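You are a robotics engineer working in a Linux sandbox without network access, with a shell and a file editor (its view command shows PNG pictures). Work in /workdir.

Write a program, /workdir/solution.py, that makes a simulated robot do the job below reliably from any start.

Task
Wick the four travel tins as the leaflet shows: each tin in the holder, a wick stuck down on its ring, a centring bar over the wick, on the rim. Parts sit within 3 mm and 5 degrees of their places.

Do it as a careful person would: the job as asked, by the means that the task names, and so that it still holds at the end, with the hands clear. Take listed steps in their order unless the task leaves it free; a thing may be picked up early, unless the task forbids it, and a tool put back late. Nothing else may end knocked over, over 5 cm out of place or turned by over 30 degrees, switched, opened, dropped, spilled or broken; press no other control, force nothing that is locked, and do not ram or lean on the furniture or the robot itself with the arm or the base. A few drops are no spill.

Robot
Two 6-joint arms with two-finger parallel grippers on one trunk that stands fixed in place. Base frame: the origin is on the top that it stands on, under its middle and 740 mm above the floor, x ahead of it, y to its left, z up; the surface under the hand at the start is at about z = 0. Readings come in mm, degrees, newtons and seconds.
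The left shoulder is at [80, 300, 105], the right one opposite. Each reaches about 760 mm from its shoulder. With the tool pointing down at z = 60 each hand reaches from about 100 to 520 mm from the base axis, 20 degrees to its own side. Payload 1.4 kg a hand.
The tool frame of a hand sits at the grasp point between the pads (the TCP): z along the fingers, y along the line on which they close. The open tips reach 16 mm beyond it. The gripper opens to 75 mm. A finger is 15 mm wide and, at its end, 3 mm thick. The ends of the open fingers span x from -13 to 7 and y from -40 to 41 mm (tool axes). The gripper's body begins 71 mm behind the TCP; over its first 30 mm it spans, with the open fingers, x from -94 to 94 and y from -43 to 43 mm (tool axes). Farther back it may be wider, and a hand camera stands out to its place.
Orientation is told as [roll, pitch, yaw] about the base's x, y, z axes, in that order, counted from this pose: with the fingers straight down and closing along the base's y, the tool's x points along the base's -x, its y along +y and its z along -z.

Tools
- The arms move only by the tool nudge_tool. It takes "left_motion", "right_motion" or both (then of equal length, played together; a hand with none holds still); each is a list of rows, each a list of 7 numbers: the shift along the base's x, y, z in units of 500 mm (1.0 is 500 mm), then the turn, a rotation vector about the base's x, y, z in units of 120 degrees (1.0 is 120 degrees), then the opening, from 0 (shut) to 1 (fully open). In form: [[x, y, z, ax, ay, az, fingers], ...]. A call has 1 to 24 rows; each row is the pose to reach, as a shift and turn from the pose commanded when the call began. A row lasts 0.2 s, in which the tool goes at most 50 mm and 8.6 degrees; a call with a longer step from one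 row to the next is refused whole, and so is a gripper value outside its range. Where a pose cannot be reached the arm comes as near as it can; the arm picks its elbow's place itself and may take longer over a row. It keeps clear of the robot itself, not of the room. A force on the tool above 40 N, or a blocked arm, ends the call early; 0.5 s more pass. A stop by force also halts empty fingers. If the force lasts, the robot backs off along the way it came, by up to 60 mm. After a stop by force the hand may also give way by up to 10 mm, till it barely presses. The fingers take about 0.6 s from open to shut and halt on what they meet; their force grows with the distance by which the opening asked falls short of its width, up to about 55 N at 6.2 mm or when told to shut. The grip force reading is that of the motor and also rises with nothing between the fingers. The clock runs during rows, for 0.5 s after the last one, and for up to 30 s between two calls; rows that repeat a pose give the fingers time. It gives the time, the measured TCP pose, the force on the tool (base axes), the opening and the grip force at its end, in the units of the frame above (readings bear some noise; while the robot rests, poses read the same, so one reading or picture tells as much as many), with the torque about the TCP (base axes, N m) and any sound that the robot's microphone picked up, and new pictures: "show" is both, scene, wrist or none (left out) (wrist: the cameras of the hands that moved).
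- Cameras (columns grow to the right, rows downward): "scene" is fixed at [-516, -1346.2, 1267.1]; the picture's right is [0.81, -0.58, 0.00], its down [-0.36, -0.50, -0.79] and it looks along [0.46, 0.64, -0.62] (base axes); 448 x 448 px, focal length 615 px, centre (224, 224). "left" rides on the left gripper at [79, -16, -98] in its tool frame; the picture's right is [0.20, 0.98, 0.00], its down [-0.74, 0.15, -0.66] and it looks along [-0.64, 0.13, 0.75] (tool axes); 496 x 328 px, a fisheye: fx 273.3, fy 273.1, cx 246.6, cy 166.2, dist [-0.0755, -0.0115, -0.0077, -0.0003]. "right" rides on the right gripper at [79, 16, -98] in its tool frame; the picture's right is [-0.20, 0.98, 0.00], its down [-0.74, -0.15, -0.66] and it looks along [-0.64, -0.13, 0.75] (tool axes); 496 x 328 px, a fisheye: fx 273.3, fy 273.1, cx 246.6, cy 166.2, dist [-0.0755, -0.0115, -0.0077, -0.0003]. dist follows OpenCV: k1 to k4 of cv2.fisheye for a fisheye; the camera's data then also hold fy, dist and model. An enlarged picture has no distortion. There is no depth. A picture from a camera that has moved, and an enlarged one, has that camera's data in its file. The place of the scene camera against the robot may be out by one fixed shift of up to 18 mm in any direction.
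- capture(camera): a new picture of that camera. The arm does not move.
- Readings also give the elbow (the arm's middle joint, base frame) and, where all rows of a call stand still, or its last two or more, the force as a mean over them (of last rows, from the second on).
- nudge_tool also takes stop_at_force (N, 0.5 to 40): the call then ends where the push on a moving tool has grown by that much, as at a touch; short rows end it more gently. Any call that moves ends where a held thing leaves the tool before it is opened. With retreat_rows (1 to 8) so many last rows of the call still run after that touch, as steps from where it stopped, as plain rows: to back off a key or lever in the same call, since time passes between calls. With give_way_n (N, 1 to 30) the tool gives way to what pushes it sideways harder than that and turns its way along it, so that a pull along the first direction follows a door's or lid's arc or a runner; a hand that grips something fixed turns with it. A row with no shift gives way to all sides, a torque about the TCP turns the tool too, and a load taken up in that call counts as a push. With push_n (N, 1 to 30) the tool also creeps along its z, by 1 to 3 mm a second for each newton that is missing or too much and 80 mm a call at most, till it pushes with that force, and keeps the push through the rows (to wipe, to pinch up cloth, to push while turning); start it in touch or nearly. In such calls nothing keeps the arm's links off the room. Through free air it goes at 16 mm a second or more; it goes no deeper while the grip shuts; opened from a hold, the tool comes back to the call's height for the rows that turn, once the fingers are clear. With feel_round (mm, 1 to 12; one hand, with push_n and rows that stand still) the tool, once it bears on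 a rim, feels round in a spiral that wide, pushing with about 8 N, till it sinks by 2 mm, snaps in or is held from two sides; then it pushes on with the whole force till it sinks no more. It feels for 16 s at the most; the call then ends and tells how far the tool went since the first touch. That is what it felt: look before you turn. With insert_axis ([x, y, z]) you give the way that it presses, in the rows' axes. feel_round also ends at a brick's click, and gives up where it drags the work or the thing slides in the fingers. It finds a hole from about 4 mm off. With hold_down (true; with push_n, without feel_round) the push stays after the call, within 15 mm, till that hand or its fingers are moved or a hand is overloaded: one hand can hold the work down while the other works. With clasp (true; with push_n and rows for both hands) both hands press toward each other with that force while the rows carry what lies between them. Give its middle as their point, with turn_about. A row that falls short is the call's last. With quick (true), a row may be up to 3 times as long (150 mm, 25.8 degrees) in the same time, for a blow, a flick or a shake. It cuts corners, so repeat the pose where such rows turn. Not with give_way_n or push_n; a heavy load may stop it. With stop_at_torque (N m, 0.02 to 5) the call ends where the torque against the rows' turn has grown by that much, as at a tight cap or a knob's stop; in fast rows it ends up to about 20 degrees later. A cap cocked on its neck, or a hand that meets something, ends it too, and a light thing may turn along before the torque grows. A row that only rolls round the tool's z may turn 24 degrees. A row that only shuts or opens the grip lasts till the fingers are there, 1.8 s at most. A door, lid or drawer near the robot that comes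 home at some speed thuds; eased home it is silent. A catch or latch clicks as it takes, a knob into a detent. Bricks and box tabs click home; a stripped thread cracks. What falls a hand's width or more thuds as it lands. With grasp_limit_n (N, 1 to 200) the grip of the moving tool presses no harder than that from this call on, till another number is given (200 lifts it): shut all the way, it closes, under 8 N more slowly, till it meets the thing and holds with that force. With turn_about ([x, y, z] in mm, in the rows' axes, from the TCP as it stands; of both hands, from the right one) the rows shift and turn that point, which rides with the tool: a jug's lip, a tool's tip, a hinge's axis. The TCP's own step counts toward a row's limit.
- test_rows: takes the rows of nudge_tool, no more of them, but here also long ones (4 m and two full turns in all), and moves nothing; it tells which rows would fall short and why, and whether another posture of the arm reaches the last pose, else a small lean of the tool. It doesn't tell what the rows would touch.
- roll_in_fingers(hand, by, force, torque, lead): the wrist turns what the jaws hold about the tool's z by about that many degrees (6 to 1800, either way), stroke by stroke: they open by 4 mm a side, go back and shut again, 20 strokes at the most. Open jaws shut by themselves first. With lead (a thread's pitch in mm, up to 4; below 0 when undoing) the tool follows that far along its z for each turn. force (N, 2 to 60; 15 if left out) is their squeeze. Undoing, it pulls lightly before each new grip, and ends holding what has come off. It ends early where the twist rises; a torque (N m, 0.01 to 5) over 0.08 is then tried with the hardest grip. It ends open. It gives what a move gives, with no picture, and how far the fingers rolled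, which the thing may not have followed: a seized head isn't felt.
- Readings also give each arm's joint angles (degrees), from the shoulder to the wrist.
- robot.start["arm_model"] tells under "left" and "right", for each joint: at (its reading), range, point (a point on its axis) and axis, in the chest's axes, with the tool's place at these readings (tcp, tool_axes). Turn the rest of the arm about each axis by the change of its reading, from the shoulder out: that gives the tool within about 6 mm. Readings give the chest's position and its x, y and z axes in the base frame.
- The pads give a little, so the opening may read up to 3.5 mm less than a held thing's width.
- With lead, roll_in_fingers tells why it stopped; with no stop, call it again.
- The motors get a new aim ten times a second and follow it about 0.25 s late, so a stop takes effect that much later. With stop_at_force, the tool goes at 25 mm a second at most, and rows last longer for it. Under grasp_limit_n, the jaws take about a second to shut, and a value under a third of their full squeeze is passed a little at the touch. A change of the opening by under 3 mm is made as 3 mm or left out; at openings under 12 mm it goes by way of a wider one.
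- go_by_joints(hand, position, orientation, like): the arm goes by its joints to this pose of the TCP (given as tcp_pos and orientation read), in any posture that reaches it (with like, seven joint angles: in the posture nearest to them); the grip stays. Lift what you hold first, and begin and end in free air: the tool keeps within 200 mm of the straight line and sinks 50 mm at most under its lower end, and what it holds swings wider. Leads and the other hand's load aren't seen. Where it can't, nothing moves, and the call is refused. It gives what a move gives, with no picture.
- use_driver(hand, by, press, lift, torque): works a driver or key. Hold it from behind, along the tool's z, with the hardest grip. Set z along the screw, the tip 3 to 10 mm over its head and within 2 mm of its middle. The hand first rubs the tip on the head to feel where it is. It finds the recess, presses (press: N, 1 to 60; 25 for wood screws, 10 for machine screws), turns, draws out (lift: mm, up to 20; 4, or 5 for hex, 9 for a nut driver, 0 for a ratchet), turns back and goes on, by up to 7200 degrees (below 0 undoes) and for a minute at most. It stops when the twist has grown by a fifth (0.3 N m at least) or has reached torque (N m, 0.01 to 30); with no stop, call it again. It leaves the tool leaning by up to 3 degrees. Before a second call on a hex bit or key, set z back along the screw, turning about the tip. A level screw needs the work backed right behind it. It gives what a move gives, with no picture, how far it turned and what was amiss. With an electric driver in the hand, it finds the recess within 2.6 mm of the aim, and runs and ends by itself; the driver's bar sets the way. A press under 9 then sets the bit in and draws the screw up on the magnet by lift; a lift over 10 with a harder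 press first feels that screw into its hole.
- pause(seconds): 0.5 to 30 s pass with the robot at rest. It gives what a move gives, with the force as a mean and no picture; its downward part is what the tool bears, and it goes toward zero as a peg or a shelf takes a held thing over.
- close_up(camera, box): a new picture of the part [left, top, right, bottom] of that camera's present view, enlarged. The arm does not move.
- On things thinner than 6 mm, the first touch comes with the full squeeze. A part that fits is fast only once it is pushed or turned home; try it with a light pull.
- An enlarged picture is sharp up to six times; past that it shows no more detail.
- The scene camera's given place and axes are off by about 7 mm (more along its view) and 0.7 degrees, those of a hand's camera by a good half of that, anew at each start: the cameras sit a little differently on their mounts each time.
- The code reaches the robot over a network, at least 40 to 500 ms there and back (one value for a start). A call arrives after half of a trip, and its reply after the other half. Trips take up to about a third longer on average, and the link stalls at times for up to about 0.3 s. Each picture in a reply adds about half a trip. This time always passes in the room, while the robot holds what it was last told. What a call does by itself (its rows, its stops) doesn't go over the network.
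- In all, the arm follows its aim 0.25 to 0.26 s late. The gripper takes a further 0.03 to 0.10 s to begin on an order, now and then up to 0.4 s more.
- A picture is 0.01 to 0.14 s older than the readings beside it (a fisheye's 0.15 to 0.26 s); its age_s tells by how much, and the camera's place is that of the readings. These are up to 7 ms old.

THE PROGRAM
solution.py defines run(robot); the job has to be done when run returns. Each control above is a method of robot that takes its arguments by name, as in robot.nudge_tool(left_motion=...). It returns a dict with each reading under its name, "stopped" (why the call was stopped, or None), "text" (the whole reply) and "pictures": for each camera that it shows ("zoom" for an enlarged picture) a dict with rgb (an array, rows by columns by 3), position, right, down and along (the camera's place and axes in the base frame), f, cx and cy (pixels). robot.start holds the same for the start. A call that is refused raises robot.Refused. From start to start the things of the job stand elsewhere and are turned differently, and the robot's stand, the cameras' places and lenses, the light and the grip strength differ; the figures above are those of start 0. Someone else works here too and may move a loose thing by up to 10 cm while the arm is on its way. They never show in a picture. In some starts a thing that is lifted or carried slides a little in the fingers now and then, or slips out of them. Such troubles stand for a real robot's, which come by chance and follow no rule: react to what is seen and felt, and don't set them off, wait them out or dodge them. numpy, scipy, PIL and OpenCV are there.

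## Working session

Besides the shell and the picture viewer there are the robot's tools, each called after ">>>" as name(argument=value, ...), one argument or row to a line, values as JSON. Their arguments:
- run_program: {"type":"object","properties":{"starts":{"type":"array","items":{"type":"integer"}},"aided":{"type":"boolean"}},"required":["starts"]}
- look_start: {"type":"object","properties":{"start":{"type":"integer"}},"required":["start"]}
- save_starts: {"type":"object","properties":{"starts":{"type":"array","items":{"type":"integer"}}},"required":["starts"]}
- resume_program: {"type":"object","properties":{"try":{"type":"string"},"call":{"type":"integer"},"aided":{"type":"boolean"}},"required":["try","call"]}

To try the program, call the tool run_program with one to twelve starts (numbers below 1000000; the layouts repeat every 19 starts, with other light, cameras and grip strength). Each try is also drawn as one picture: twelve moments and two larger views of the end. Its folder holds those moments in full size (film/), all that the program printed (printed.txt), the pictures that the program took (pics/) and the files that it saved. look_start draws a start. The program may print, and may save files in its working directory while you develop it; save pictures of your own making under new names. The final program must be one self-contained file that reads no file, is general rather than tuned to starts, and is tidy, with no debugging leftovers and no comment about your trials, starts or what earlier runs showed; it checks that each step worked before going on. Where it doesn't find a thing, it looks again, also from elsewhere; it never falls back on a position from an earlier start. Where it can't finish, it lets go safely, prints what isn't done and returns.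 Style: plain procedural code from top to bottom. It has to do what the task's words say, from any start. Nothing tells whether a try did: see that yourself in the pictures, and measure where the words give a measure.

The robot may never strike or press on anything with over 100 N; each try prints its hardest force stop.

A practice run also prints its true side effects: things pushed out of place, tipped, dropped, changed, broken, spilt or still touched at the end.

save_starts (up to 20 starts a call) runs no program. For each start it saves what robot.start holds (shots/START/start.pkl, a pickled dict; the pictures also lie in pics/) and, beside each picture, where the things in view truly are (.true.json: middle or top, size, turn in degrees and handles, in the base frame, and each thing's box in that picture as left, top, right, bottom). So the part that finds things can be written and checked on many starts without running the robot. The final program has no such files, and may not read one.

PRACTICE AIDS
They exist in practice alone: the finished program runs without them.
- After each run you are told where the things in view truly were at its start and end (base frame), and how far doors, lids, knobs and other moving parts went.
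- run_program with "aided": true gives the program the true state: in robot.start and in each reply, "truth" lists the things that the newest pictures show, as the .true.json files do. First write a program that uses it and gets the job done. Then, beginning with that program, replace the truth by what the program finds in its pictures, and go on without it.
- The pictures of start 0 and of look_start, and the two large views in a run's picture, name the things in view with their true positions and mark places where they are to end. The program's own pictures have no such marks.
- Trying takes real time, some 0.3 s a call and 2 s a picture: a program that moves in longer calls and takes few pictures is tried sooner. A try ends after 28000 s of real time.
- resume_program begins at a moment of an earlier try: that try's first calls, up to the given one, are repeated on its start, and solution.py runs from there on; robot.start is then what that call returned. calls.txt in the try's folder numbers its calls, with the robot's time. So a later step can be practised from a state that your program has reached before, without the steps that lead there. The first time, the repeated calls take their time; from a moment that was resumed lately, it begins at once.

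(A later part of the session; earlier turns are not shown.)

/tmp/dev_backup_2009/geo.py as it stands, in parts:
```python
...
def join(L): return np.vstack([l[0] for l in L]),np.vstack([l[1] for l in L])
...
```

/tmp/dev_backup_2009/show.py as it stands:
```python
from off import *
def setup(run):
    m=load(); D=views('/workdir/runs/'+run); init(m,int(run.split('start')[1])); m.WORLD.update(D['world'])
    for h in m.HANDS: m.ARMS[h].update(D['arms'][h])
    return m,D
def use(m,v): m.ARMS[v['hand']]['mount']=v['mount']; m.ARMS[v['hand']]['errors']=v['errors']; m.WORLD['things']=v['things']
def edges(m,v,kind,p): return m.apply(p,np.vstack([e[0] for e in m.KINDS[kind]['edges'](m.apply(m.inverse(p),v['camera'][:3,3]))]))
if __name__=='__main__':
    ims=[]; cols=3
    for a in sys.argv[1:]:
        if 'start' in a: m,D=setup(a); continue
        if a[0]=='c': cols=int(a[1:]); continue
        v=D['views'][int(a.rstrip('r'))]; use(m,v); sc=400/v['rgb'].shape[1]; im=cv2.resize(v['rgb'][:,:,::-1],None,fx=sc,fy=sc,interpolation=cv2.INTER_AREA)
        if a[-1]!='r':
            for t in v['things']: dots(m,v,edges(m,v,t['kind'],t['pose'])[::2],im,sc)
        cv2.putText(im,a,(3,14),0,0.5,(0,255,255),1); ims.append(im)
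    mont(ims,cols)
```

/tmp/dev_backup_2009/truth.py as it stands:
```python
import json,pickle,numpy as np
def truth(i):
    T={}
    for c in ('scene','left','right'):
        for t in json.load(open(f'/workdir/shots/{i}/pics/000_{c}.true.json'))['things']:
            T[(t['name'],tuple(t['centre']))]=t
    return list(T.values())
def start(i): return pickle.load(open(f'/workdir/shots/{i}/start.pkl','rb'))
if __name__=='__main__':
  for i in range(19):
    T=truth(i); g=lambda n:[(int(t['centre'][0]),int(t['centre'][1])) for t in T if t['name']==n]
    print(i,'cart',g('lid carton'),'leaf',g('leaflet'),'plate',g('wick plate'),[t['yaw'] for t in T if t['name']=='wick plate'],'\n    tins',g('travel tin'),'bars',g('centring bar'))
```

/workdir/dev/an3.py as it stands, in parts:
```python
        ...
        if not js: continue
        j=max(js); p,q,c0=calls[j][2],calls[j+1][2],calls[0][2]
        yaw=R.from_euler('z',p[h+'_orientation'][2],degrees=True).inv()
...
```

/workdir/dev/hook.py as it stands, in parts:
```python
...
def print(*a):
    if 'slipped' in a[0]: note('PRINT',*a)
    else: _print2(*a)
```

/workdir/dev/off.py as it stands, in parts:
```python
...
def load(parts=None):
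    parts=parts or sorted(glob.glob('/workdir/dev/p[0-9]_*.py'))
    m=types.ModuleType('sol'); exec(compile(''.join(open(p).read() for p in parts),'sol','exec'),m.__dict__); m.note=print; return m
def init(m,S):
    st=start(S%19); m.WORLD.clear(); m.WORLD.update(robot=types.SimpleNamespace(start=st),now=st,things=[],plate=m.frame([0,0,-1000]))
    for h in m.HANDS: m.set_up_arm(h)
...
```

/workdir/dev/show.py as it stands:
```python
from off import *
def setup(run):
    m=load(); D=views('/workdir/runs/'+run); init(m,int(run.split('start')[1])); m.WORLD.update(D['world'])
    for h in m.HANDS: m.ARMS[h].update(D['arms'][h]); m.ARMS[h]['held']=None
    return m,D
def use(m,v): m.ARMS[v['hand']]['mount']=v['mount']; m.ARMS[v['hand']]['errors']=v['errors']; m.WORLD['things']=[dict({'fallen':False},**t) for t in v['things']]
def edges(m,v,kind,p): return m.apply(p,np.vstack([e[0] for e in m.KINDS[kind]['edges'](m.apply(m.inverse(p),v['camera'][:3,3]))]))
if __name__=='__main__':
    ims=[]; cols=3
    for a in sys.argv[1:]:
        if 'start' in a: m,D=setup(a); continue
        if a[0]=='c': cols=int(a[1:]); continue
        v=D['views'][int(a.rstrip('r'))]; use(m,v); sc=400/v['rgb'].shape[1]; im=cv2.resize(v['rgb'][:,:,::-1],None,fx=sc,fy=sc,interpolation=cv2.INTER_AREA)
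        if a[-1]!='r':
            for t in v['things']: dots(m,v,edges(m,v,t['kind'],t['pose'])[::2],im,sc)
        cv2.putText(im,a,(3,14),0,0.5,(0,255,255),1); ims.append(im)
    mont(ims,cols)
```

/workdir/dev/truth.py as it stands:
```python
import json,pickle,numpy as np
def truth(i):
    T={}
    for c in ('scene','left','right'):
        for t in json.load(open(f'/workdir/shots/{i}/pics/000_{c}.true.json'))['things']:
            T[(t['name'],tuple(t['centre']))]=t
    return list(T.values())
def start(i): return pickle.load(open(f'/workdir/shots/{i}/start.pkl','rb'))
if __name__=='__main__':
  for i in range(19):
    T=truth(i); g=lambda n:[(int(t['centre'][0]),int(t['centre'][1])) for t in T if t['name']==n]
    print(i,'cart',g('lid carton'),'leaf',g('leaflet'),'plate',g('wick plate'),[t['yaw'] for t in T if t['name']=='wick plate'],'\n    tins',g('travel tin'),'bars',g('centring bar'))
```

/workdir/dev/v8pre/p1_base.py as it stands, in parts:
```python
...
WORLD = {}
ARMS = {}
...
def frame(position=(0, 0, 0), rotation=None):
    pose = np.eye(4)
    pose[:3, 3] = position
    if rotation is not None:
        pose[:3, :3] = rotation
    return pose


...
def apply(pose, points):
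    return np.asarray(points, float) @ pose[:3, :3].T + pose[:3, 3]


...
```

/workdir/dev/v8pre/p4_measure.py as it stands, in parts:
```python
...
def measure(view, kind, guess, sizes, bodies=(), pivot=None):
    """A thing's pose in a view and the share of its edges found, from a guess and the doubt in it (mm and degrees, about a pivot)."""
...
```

```bash
cd /workdir/dev; export OMP_NUM_THREADS=1 OPENBLAS_NUM_THREADS=1
sed -i "s/j=max(js); p,q/j=min(max(js),len(calls)-3 if t['v']=='K' else 99); p,q/" an3.py; python3 an3.py 050; python3 - <<'E'
import pickle,numpy as np,collections as C
np.set_printoptions(precision=1,suppress=True,linewidth=220)
R=pickle.load(open('/tmp/rows3.pkl','rb'))
for v in 'KU':
    print(v,[(S,''.join('.' if r['ok'] else 'X' for r in R if r['v']==v and r['S']==S)) for S in sorted({r['S'] for r in R})])
print('62deg says ok but 28 not',sum((not r['ok']) and None not in r['t1'] and abs(r['t1'][1]-r['t1'][0])<2 for r in R),'28 ok but 62 not',sum(r['ok'] and None not in r['t1'] and abs(r['t1'][1]-r['t1'][0])>=2 for r in R),'fails',sum(not r['ok'] for r in R))
for r in R:
    if r['v']=='U': print('.' if r['ok'] else 'X',r['S'],r['index'],'L' if r['left'] else 'R','e0',r['e0'][:2],'e',r['e'][:2],'ln',r['ln'][:2],'mv',r['mv'],'rel',r['rel'],'F',r['F'],r['ff'],r['op'],r['ori'])
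E
```

```text
K [(160, 'XX..XX..XXXXX'), (163, '.X.X.X.XXXXX..'), (164, 'X..X.XX.XXXX.'), (167, 'X.XXX..XXXXX.X'), (171, 'XXXXX.X.XX..XX'), (173, 'XXXXXXX.XXXXX'), (176, 'XXXXX..XXX.'), (177, 'X'), (178, 'XXXX.XXXXX'), (179, 'XX.XX.')]
U [(160, '.......'), (163, '......'), (164, '.......'), (167, '......'), (171, '..X..X'), (173, 'XX.XXXX'), (176, '.....'), (177, 'XX'), (178, '..X...'), (179, '...')]
62deg says ok but 28 not 17 28 ok but 62 not 0 fails 90
. 160 1 R e0 [-1.3 -0.7] e [-0.7 -0.8] ln [ 0.6 -0.2] mv [-0.8 -1.  -0.4] rel [-0.4  1.9 -2.9] F [ 0.3  0.6 15.2] 20.6 1.5 [ -1.1 -11.5  71.6]
. 160 0 R e0 [-4.5 -0.5] e [-5.7  0.7] ln [ 0.5 -0.5] mv [ 0.9 -2.2 -0.7] rel [-0.8  0.8 -3. ] F [ 0.1 -0.2 10.7] 8.5 1.9 [ -0.5 -10.7  71.6]
. 160 3 R e0 [-1.2 -0.5] e [0.3 1.1] ln [ 0.5 -0.5] mv [-0.2 -1.4  1.8] rel [-0.7  0.9 -3.8] F [-1.2  0.1  9.2] 9.1 1.9 [ -1.3 -12.1  86.3]
. 160 2 R e0 [-0.7  0.4] e [-0.8  1.1] ln [ 1.1 -0.8] mv [ 0.5 -0.9  0.6] rel [-0.5  0.7 -2.7] F [ 0.4  0.2 10.6] 8.3 1.9 [ -1.  -11.4  86.6]
. 160 1 R e0 [1.6 0.8] e [-1.  -0.8] ln [1.  0.3] mv [-0.2 -2.1 -0.8] rel [-0.8  1.1 -2.7] F [ 0.1  0.  12.1] 9.2 1.9 [ -1.5 -11.5  71.9]
. 160 0 R e0 [-3.5  0. ] e [-4.9  1.7] ln [ 0.4 -0.6] mv [-0.1 -0.3 -2.1] rel [-0.5  1.3 -2.9] F [ 0.6  1.1 13.8] 9.7 2.3 [ -1.1 -10.7  71.6]
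. 160 3 R e0 [-0.5  0.3] e [-1.  1.] ln [ 0.9 -0.8] mv [ 0.7 -0.3 -0.4] rel [-0.3  0.5 -3.7] F [ 0.9 -0.1 10.7] 8.9 1.9 [ -1.1 -12.   86.6]
. 163 2 R e0 [-0.5  0.1] e [-0.1  0.6] ln [ 0.5 -0.6] mv [ 0.5  0.2 -1.2] rel [-0.5 -0.  -2.5] F [ 0.6 -0.8  8.3] 8.7 2.0 [  0.4 -12.1  78. ]
. 163 1 R e0 [-1.7 -1.3] e [-2.7  0.6] ln [ 0.4 -0.4] mv [-0.5  0.7 -2.7] rel [-1.   1.5 -2.7] F [-0.5 -0.8  9.3] 9.3 2.2 [  0.  -11.9  78.1]
. 163 0 R e0 [-3.1  0.3] e [-1.3 -1.3] ln [0.6 0.4] mv [ 1.5  0.  -1.2] rel [-0.6 -0.6 -2.2] F [ 0.6  0.2 10.9] 8.8 2.0 [ -0.5  -9.7 -71.7]
. 163 3 R e0 [-0.  -0.6] e [-0.6  1.2] ln [ 0.2 -0.7] mv [ 2.5 -0.4 -1.4] rel [-0.6  0.  -2.9] F [ 0.8 -1.   8.9] 7.9 2.0 [  0.3 -12.7  93.2]
. 163 2 R e0 [-0.2 -1.3] e [-2.  -0.2] ln [ 0.2 -0.3] mv [ 0.3 -0.8 -2.3] rel [-0.9  1.1 -2.4] F [-0.4 -0.4  9.1] 8.1 2.0 [ -0.1 -12.4  93.2]
. 163 1 R e0 [-1.2 -0.9] e [-5.1  0.6] ln [ 4.4 -0.9] mv [-2.1 -0.2 -1.7] rel [-0.3 -0.4 -2.2] F [0.2 0.6 8.8] 9.1 2.0 [  0.4 -12.1  78.2]
. 164 1 R e0 [-1.3 -0.3] e [-0.9 -0.6] ln [1.5 0. ] mv [ 0.5 -0.1 -1.9] rel [-0.6  0.2 -2.7] F [ 0.8 -0.1 10.7] 9.1 1.9 [ 2.2 -9.4 75.4]
. 164 0 R e0 [-2. -1.] e [-0.3 -0.6] ln [0.5 0.5] mv [-0.   0.3 -1.2] rel [-0.9 -0.8 -2.5] F [-0.5  0.3 12. ] 8.6 1.9 [ -3.   -9.7 -73.6]
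. 164 3 R e0 [ 0.4 -0.5] e [0.7 0.4] ln [ 0.4 -0.6] mv [ 0.2 -0.5 -1.4] rel [-1.3  0.9 -3.9] F [-0.3 -0.2  9.8] 8.9 1.9 [ 1.3 -8.6 75.5]
. 164 2 R e0 [ 0.3 -0.8] e [-0.7  1. ] ln [ 1.2 -1. ] mv [ 0.2 -0.6 -0.7] rel [-0.4  1.  -3.9] F [-0.2  0.1 10.6] 9.3 1.9 [ 2.  -9.7 90.4]
. 164 1 R e0 [-0.8 -1.9] e [-1.  -0.6] ln [-0.8  0.5] mv [ 0.8 -0.1 -1.9] rel [-0.5 -0.3 -2.4] F [ 0.8 -0.4 10.2] 8.7 1.9 [ 2.4 -9.2 75.4]
. 164 0 R e0 [-3.2  0.5] e [-0.5  0.8] ln [ 0.1 -0.2] mv [ 0.3  0.4 -1.2] rel [-0.6 -1.  -3. ] F [-1.1 -1.1 11.5] 9.5 1.9 [ -2.5 -10.  -73.7]
. 164 3 R e0 [-1.6 -0.3] e [0.4 0.6] ln [ 0.2 -0.5] mv [ 0.2 -0.8 -0.9] rel [-1.1  0.8 -3.9] F [0.9 0.1 9.1] 8.9 1.9 [ 1.4 -8.6 75.9]
. 167 2 R e0 [0.  0.1] e [-0.5  0.9] ln [ 1.6 -1.2] mv [ 0.6 -0.6 -0.8] rel [-0.5  0.6 -2.6] F [ 0.7 -0.1 10.2] 8.9 2.0 [  0.6 -14.4  88.2]
. 167 1 R e0 [-1.2 -0.5] e [-1.9 -0.4] ln [ 0.7 -0. ] mv [ 1.4 -0.4 -0.1] rel [-0.7  0.9 -3.1] F [-0.6  1.3 11.3] 9.2 2.0 [  0.4 -14.5  73.4]
. 167 0 R e0 [-1.   0.2] e [-1.6 -1.4] ln [ 0.3 -0. ] mv [-1.4  0.4 -1.2] rel [-0.4 -1.2 -2.9] F [-0.7 -0.2 13. ] 18.6 1.6 [  2.4  -8.8 -76.8]
. 167 3 L e0 [-1.6 -0.8] e [-2.6 -0.7] ln [0.8 0.5] mv [ 1.2  0.3 -1.5] rel [ 0.5 -0.2 -4.6] F [-0.3  1.7 10.4] 9.3 2.0 [  5.3 -15.6 -94.7]
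. 167 2 R e0 [-0.2 -1. ] e [-2.9  2. ] ln [ 0. -0.] mv [-1.3  3.6 -1.6] rel [ 0.5  0.3 -4.2] F [ 0.3 -0.5 12. ] 9.7 2.0 [  0.5 -14.1  88.3]
. 167 1 R e0 [-2.4 -0.5] e [-3.4 -1. ] ln [ 0.6 -0.1] mv [-0.1 -1.4 -0.1] rel [ 1.1  0.3 -2.6] F [ 0.2  0.3 11.1] 9.8 2.0 [  0.4 -14.2  73.3]
. 171 2 R e0 [-0.8  0.3] e [-0.6  1. ] ln [ 0.3 -1.1] mv [ 0.5 -0.6 -1.9] rel [-0.7  0.7 -3.5] F [ 0.8 -0.3 10.4] 9.0 2.2 [  0.9 -12.   89.1]
. 171 1 R e0 [-1.6 -1.2] e [-3.3 -0.1] ln [ 0.6 -0.7] mv [ 0.7 -1.9 -2.3] rel [-0.4  0.2  0.1] F [-0.6 -0.1  8.8] 6.9 2.2 [  1.2 -11.7  74.3]
X 171 0 R e0 [-4.6 -0.9] e [-4.   0.7] ln [0.4 0.3] mv [-0.7  0.2 -2.5] rel [-0.  -0.1  0.8] F [ 0.6  0.9 12.6] 10.1 2.2 [ -0.1  -9.6 -75.3]
. 171 3 R e0 [ 0.  -0.9] e [-0.9 -0.8] ln [ 1.  -0.3] mv [-0.8 -1.1 -2.1] rel [ 0.   0.2 -2.8] F [ 0.9 -0.8 10.8] 8.4 1.9 [  0.8 -11.7  74.6]
. 171 2 R e0 [ 0.  -0.4] e [-0.8 -0.8] ln [0.6 0.3] mv [ 0.1  0.5 -0.6] rel [-0.2  1.3 -2.9] F [ 0.3 -1.2  8.3] 8.1 1.9 [  1.1 -12.   89.4]
X 171 1 R e0 [-1.3 -0.8] e [-7.6  0.5] ln [ 0.  -0.9] mv [-0.2  1.  -9.1] rel [ 0.5 -0.1  0.1] F [ 0.5 -0.1  0.8] 18.2 0.0 [  1.5 -11.7  74.3]
X 173 1 R e0 [-0.5 -0.2] e [-0.5 -2. ] ln [-0.4 -0.4] mv [ 0.4 -0.7 -1.4] rel [-0.4 -0.5  0.8] F [ 0.7 -0.5 11.5] 9.2 1.9 [ -3.  -12.2  76.6]
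X 173 0 R e0 [-2.6 -0.9] e [-2.1 -1.9] ln [ 0.2 -0.8] mv [-0.7 -1.2 -2.5] rel [-0.2  0.1  1. ] F [-1.   0.7 11.1] 8.8 2.2 [ -3.1 -11.1  76.4]
. 173 3 L e0 [-0.6  1.6] e [ 0.5 -2.4] ln [0.5 0.8] mv [ 0.6  0.5 -3.3] rel [-1.6 -0.8 -6.8] F [ 0.5  0.7 12.6] 8.9 2.2 [  0.5 -15.1 -88.7]
X 173 2 R e0 [-0.1 -0.9] e [-1.6 -0.9] ln [-0.7 -0.6] mv [-1.8 -1.3  0.5] rel [-0.1 -0.3  1.2] F [0.5 1.2 9.8] 9.0 1.9 [ -2.9 -12.3  91.4]
X 173 1 R e0 [0. 0.] e [ 0.7 -8.9] ln [0.3 2.8] mv [-0.9 -0.7 -7.3] rel [-0.4 -0.4 -1.1] F [-0.5  0.3 -0.3] 0.0 0.0 [ -2.3 -12.   76.4]
X 173 0 R e0 [-3.2 -0.2] e [-1.6 -1.2] ln [1.1 0.1] mv [ 0.1 -2.1 -1.4] rel [-0.2  0.4  1.3] F [ 0.8  1.3 10.8] 8.3 1.9 [  2.2 -12.2 -74.7]
X 173 3 L e0 [-1.1  0.6] e [-0.6 -0.9] ln [0.4 0.7] mv [-0.3  0.2 -2.2] rel [-0.5 -0.3 -3.5] F [ 1.1 -0.   7.3] 8.6 1.9 [ -0.5 -14.5 -73.5]
. 176 0 R e0 [ 1.  -0.6] e [-0.4  0.8] ln [ 1.1 -0.3] mv [-0.1  0.2 -2.2] rel [-0.  -0.4 -4.5] F [ 1.1 -0.5 11.7] 9.6 2.0 [ -4.5  -8.2 -60.7]
. 176 3 L e0 [1.5 1.5] e [1.2 0.6] ln [0.4 0.4] mv [-0.2  0.9 -1.4] rel [-0.5 -0.6 -3.9] F [0.6 0.5 9.6] 9.8 1.8 [  4.1 -14.  -90.1]
. 176 2 R e0 [-1.3 -1.3] e [-1.4  1. ] ln [ 0.5 -0. ] mv [ 0.7 -1.3 -2.1] rel [-0.5  0.9 -2.9] F [ 0.9 -0.  10.2] 9.5 2.0 [ 4.3 -7.2 72.7]
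. 176 1 R e0 [-1.1 -1.3] e [-0.4 -0.6] ln [-1.5  0.2] mv [-1.1 -0.8  1.4] rel [-0.7  0.8 -3.1] F [-0.1  0.2 11.5] 9.8 2.0 [ 4.5 -8.3 72.8]
. 176 3 L e0 [0.8 0.3] e [-0.2  0.8] ln [0.6 0.4] mv [ 2.   0.4 -0.5] rel [-1.3 -0.9 -4.3] F [ 1.1  0.4 10.2] 9.1 1.8 [  4.1 -14.6 -89.8]
X 177 0 R e0 [-0.9 -0.7] e [-1.7 -1. ] ln [0.4 0.6] mv [-1.6  0.7 -0.7] rel [-0.3 -0.   0.9] F [ 0.4  0.1 11.5] 9.6 2.0 [  1.5 -13.3 -76.3]
X 177 2 R e0 [ 3.2 -0.3] e [ 3.9 -0.3] ln [ 0.5 -0.7] mv [-0.9 -0.9  0.7] rel [ 0.  -0.4  0.9] F [ 0.5 -0.7  9. ] 35.7 1.4 [ -2.8 -11.3  89.4]
. 178 2 R e0 [-0.1 -0.5] e [-0.8 -0.6] ln [1. 0.] mv [ 1.1  0.4 -3.1] rel [-0.3  1.7 -1.8] F [-0.2 -0.5 10.4] 8.8 1.9 [ -3.5 -13.5  92. ]
. 178 1 R e0 [-1.4 -2.1] e [-1.1 -0.5] ln [-0.2  0.7] mv [-0.3 -1.4 -0.8] rel [ 0.7  0.5 -2. ] F [ 0.3 -1.7  9.5] 8.5 1.9 [ -3.6 -13.1  76.9]
X 178 0 R e0 [0. 0.] e [-4.4 -3.5] ln [-2.1 -0.7] mv [-1.6 -5.5 -7.7] rel [0.  0.1 0. ] F [ 0.   2.8 -0.6] 10.8 0.0 [  3.1 -12.2 -74.7]
. 178 3 R e0 [0.8 0.1] e [1.3 0.6] ln [ 0.5 -0.3] mv [-0.2 -0.6 -1.7] rel [-0.1  0.2 -3.1] F [-0.1  0.3  9.6] 8.7 1.9 [ -2.9 -14.5  91.8]
. 178 2 R e0 [ 0.8 -0.5] e [-1.4  1.7] ln [ 0.6 -0.3] mv [0.5 0.1 0.1] rel [-1.   0.8 -2.8] F [ 0.2 -0.1  9.6] 8.6 1.9 [ -3.2 -14.4  76.7]
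. 178 1 R e0 [-1.6  0.9] e [-0.9 -0.6] ln [3.6 0.2] mv [-1.4 -1.3 -0.8] rel [-0.6  1.2 -3. ] F [0.2 0.1 9.9] 8.9 1.9 [ -3.6 -13.6  76.6]
. 179 0 R e0 [-0.3 -0.3] e [ 1.1 -1.6] ln [ 0.3 -0.6] mv [-1.  -0.8 -1.1] rel [-0.9  0.5 -3.1] F [ 0.1  0.1 11.9] 9.4 2.2 [ -0.9 -11.3  71.5]
. 179 3 R e0 [-0.7 -0.3] e [-0.8 -0.7] ln [ 0.8 -0.2] mv [ 0.4 -2.  -2.8] rel [-0.7  1.4 -3.6] F [ 0.9  0.2 12.1] 9.9 2.0 [ -0.7 -12.   86.6]
. 179 0 R e0 [-0.9  1. ] e [0.2 0.3] ln [0.2 0.1] mv [0.9 0.7 0.3] rel [ 0.2 -2.  -3.6] F [-0.6  0.2 12.1] 9.4 2.0 [  2.3 -11.6 -78.6]
```

```bash
cd /workdir/dev; export OMP_NUM_THREADS=1 OPENBLAS_NUM_THREADS=1
python3 an3.py 045 046 047 048 049 050; python3 - <<'E'
import pickle,numpy as np,collections as C
R=pickle.load(open('/tmp/rows3.pkl','rb'))
for name,sel in (('firm',lambda r:r['ff']>25 and r['run']<'050'),('light long',lambda r:1<r['ff']<12 and r['run']<'050'),('U',lambda r:r['v']=='U')):
    for Fn,fs in (('F6-8',lambda r:6<r['Fm']<=8),('F>8',lambda r:r['Fm']>8)):
        out=[]
        for lo,hi in ((-99,-1.5),(-1.5,-.3),(-.3,9)):
            q=[r['ok'] for r in R if sel(r) and fs(r) and lo<r['relz']<=hi]; out.append(f'{sum(q)}/{len(q)}')
        print(name,Fn,out)
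E
cat > an4.py <<'E'
import pickle,sys,glob,numpy as np
np.set_printoptions(precision=2,suppress=True,linewidth=200)
E={'wick':[],'bar':[]}; M=[]
for d in sorted(sum((glob.glob('../runs/'+a+'*') for a in sys.argv[1:]),[])):
    D=pickle.load(open(d+'/log.pkl','rb'))
    for r in D['recs']:
        if r['tag']!='sits' or r['kind']=='tin' or r['args'][0]<=0.55 or not r['truth']: continue
        def near(n):
            c=[t for t in r['truth'] if n in t['name']]
            return min(c,key=lambda t:np.linalg.norm(np.array(t['centre'][:2])-r['place'][:2,3])) if c else None
        tin,th,bar=near('travel tin'),near('tabbed' if r['kind']=='wick' else 'centring'),near('centring')
        if not(tin and th and bar) or np.linalg.norm(np.array(bar['centre'][:2])-tin['centre'][:2])>15 or th['tilt']>0: continue
        true=np.array(th['centre'][:2],float)-tin['centre'][:2]; u=r['pose'][:2,3]-r['camera'][:2,3]; u/=np.linalg.norm(u); B=np.array([u,[-u[1],u[0]]])
        e=[B@((r['pose'][:3,3]+z*r['pose'][:3,2]-r['place'][:3,3])[:2]-true) for z in (0,45,90)]
        E[r['kind']].append(np.r_[e[0],e[1],e[2],r['args'][0]])
        if r['kind']=='wick': M.append((d[-12:],r['v'],np.r_[e[0],e[2],r['args'][0]],true))
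for k,v in E.items():
    v=np.array(v); print(k,len(v),'\n mean',v.mean(0),'\n sd',v.std(0),'\n p95',np.percentile(abs(v),95,0),'\n max',abs(v).max(0))
for m in sorted(M,key=lambda m:-abs(m[2][0]))[:12]: print(*m)
E
python3 an4.py 050
```

```text
firm F6-8 ['1/1', '1/2', '0/1']
firm F>8 ['23/42', '1/2', '3/5']
light long F6-8 ['52/62', '6/7', '4/10']
light long F>8 ['129/152', '7/8', '8/13']
U F6-8 ['0/1', '0/0', '0/0']
U F>8 ['43/43', '0/0', '1/8']
wick 519 
 mean [-0.28 -0.1  -0.03 -0.17  0.22 -0.24  0.81] 
 sd [1.24 0.64 1.   0.6  1.11 0.76 0.09] 
 p95 [2.64 1.2  2.08 1.11 2.04 1.53 0.96] 
 max [6.93 3.14 6.35 2.32 7.22 2.14 1.  ]
bar 376 
 mean [ 0.08 -0.06 -0.53 -0.05 -1.14 -0.04  0.9 ] 
 sd [0.45 0.51 0.45 0.65 0.59 1.04 0.04] 
 p95 [0.9  0.98 1.29 1.28 2.2  2.1  0.96] 
 max [1.34 1.76 1.58 1.74 2.69 2.83 0.97]
050_start176 308 [-6.93  1.09 -4.31  0.72  0.58] [ 2. -6.]
050_start173 257 [ 6.35  0.25  6.36 -1.17  0.7 ] [-2. -7.]
050_start173 255 [ 6.21  0.39 -0.18 -1.85  0.73] [-2. -7.]
050_start173 256 [ 6.17  0.47  6.49 -0.95  0.71] [-2. -7.]
050_start178 341 [ 6.06  0.24  0.24 -0.62  0.73] [-2. -7.]
050_start171 391 [ 5.65 -0.13  0.34 -1.28  0.88] [-2. -6.]
050_start176 376 [5.38 1.48 0.35 0.48 0.84] [-1. -7.]
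050_start178 402 [-4.86 -1.41  0.65 -0.19  0.77] [1. 4.]
050_start163 392 [ 4.07  0.11 -0.59 -0.54  0.81] [-1. -5.]
050_start176 231 [ 3.83 -1.77  1.12  0.54  0.66] [-4. -3.]
050_start167 353 [3.66 0.26 2.06 1.14 0.58] [-1. -3.]
050_start176 255 [3.66 0.14 1.24 0.11 0.89] [-1. -4.]
```

```bash
cd /workdir/dev; export OMP_NUM_THREADS=1 OPENBLAS_NUM_THREADS=1; cat off.py | head -40; nproc
cat > w2.py <<'E'
from show import *
import glob
from multiprocessing import Pool
VARS=[(0.7,2,11),(0.7,1,11),(0.5,1.2,16),(0.4,2,16)]
def one(d):
    m,D=setup(d); out=[]; R=[r for r in D['recs'] if r['tag']=='sits']
    for a,b in zip(R,R[1:]):
        if not(a['kind']=='wick' and b['kind']=='bar' and b['n']==a['n']+1 and b['args'][0]>0.55 and a['truth']): continue
        def near(n):
            c=[t for t in a['truth'] if n in t['name']]
            return min(c,key=lambda t:np.linalg.norm(np.array(t['centre'][:2])-a['place'][:2,3])) if c else None
        tin,th=near('travel tin'),near('tabbed')
        if not(tin and th): continue
        true=np.array(th['centre'][:2],float)-tin['centre'][:2]
        if np.linalg.norm(true)>9 or th['tilt']>0: continue
        v=D['views'][a['v']]; use(m,v); m.WORLD['things']=[dict(kind='bar',pose=b['pose'],pocket=0,fallen=False)]
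        u=a['pose'][:2,3]-a['camera'][:2,3]; u/=np.linalg.norm(u); B=np.array([u,[-u[1],u[0]]]); row=[]
        def err(p,s): return [*np.concatenate([B@((p[:3,3]+z*p[:3,2]-b['place'][:3,3])[:2]-true) for z in (0,90)]),s,np.degrees(np.arccos(min(1,p[:3,2]@b['place'][:3,2])))]
        row.append(err(a['pose'],a['args'][0]))
        for s,l,h in VARS:
            hub=m.frame(m.apply(b['pose'],[0,0,h])); g=m.frame([*hub[:2,3],a['place'][2,3]],b['place'][:3,:3])
            row.append(err(*m.measure(v,'wick',g,(s,s,0.3,l,l,0.1),pivot=hub)))
        row.append(err(g,0)); out.append(row)
    return out
if __name__=='__main__':
    with Pool(4) as p: O=np.array(sum(p.map(one,[d.split('/')[-1] for d in sorted(glob.glob('../runs/050_*'))]),[]))
    np.set_printoptions(precision=2,suppress=True,linewidth=200); print(len(O))
    for i,n in enumerate(['old',*VARS,'guess']): print(n,'mean',O[:,i].mean(0),'sd',O[:,i].std(0),'max',abs(O[:,i]).max(0),'minshare',np.sort(O[:,i,4])[:4])
E
python3 w2.py
```

```text
"""offline helpers"""
import sys,pickle,types,glob,time,numpy as np,cv2
from truth import start,truth
from mont import mont
from scipy.ndimage import gaussian_filter
def load(parts=None):
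    parts=parts or sorted(glob.glob('/workdir/dev/p[0-9]_*.py'))
    m=types.ModuleType('sol'); exec(compile(''.join(open(p).read() for p in parts),'sol','exec'),m.__dict__); m.note=print; return m
def init(m,S):
    st=start(S%19); m.WORLD.clear(); m.WORLD.update(robot=types.SimpleNamespace(start=st),now=st,things=[],plate=m.frame([0,0,-1000]))
    for h in m.HANDS: m.set_up_arm(h)
def views(path):
    D=pickle.load(open(path+'/log.pkl','rb'))
    for v in D['views']:
        if v['rgb'].ndim<3: v['rgb']=cv2.imdecode(v['rgb'],1)
        v['image']=gaussian_filter(v['rgb'].astype(np.float32),(.6,.6,0)); v.pop('classes',None)
    return D
def dots(m,view,P,im=None,sc=1.5,col=(255,0,255)):
    if im is None: im=cv2.resize(view['rgb'][:,:,::-1],None,fx=sc,fy=sc,interpolation=cv2.INTER_CUBIC)
    for q in m.project(view,P):
        if np.all(np.abs(q)<3000): cv2.circle(im,(int((q[0]*sc-.5)*16),int((q[1]*sc-.5)*16)),14,col,-1,cv2.LINE_AA,4)
    return im
PAL=np.array([[60,130,40],[200,200,200],[60,170,210],[0,0,0],[0,0,0]],np.float32)
def paint(sh): return np.clip(sh[...,:5]@PAL+(1-sh[...,5:])*[90,0,60],0,255).astype(np.uint8)
np.set_printoptions(suppress=True,linewidth=200,precision=2)
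1
Still running in the background as job /tmp/bash_jobs.1000/bd39015f4664 (pid 12579).
```

```bash
ps aux | grep w2.py | head; free -m; cat /tmp/bash_jobs.1000/bd39015f4664/stderr | tail
```

```text
agent    12761  0.0  0.0   4320  2652 ?        S    06:05   0:00 grep w2.py
               total        used        free      shared  buff/cache   available
Mem:            3984        2756        1306          13          90        1227
Swap:              0           0           0
```

```bash
kill -- -$(cat /tmp/bash_jobs.1000/bd39015f4664/pid); cd /workdir/dev; export OMP_NUM_THREADS=1 OPENBLAS_NUM_THREADS=1
python3 - <<'E'
s=open('w2.py').read()
s=s.replace("m,D=setup(d); out=[];","m=load(); D=pickle.load(open('../runs/'+d+'/log.pkl','rb')); init(m,int(d[-3:])); m.WORLD.update(D['world']); out=[];")
s=s.replace("v=D['views'][a['v']]; use","v=dict(D['views'][a['v']]); v['rgb']=cv2.imdecode(v['rgb'],1); v['image']=gaussian_filter(v['rgb'].astype(np.float32),(.6,.6,0)); m.ARMS[v['hand']].update(D['arms'][v['hand']]); use")
s=s.replace("with Pool(4) as p: O=np.array(sum(p.map(one,","O=np.array(sum(map(one,").replace("VARS=[(0.7,2,11),(0.7,1,11),(0.5,1.2,16),(0.4,2,16)]","VARS=[(0.7,2,11),(0.5,1,16)]")
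open('w2.py','w').write(s)
E
timeout 400 python3 w2.py
```

```text
167
old mean [-0.45 -0.08  0.51 -0.27  0.82  0.91] sd [1.28 0.76 1.09 0.9  0.11 0.57] max [7.08 2.63 6.49 2.46 0.98 4.51] minshare [0.   0.58 0.59 0.6 ]
(0.7, 2, 11) mean [-0.61 -0.04  0.56 -0.22  0.77  1.04] sd [0.84 0.79 0.98 0.95 0.17 0.71] max [3.24 3.15 5.25 2.65 1.   4.32] minshare [0. 0. 0. 0.]
(0.5, 1, 16) mean [-0.48 -0.05  0.32 -0.21  0.76  0.82] sd [0.71 0.74 0.68 0.95 0.2  0.41] max [2.48 2.59 2.26 2.5  1.   2.36] minshare [0. 0. 0. 0.]
guess mean [-0.16  0.03 -0.16  0.03  0.    0.  ] sd [0.71 0.87 0.71 0.87 0.   0.  ] max [2.13 2.   2.13 2.   0.   0.  ] minshare [0. 0. 0. 0.]
```

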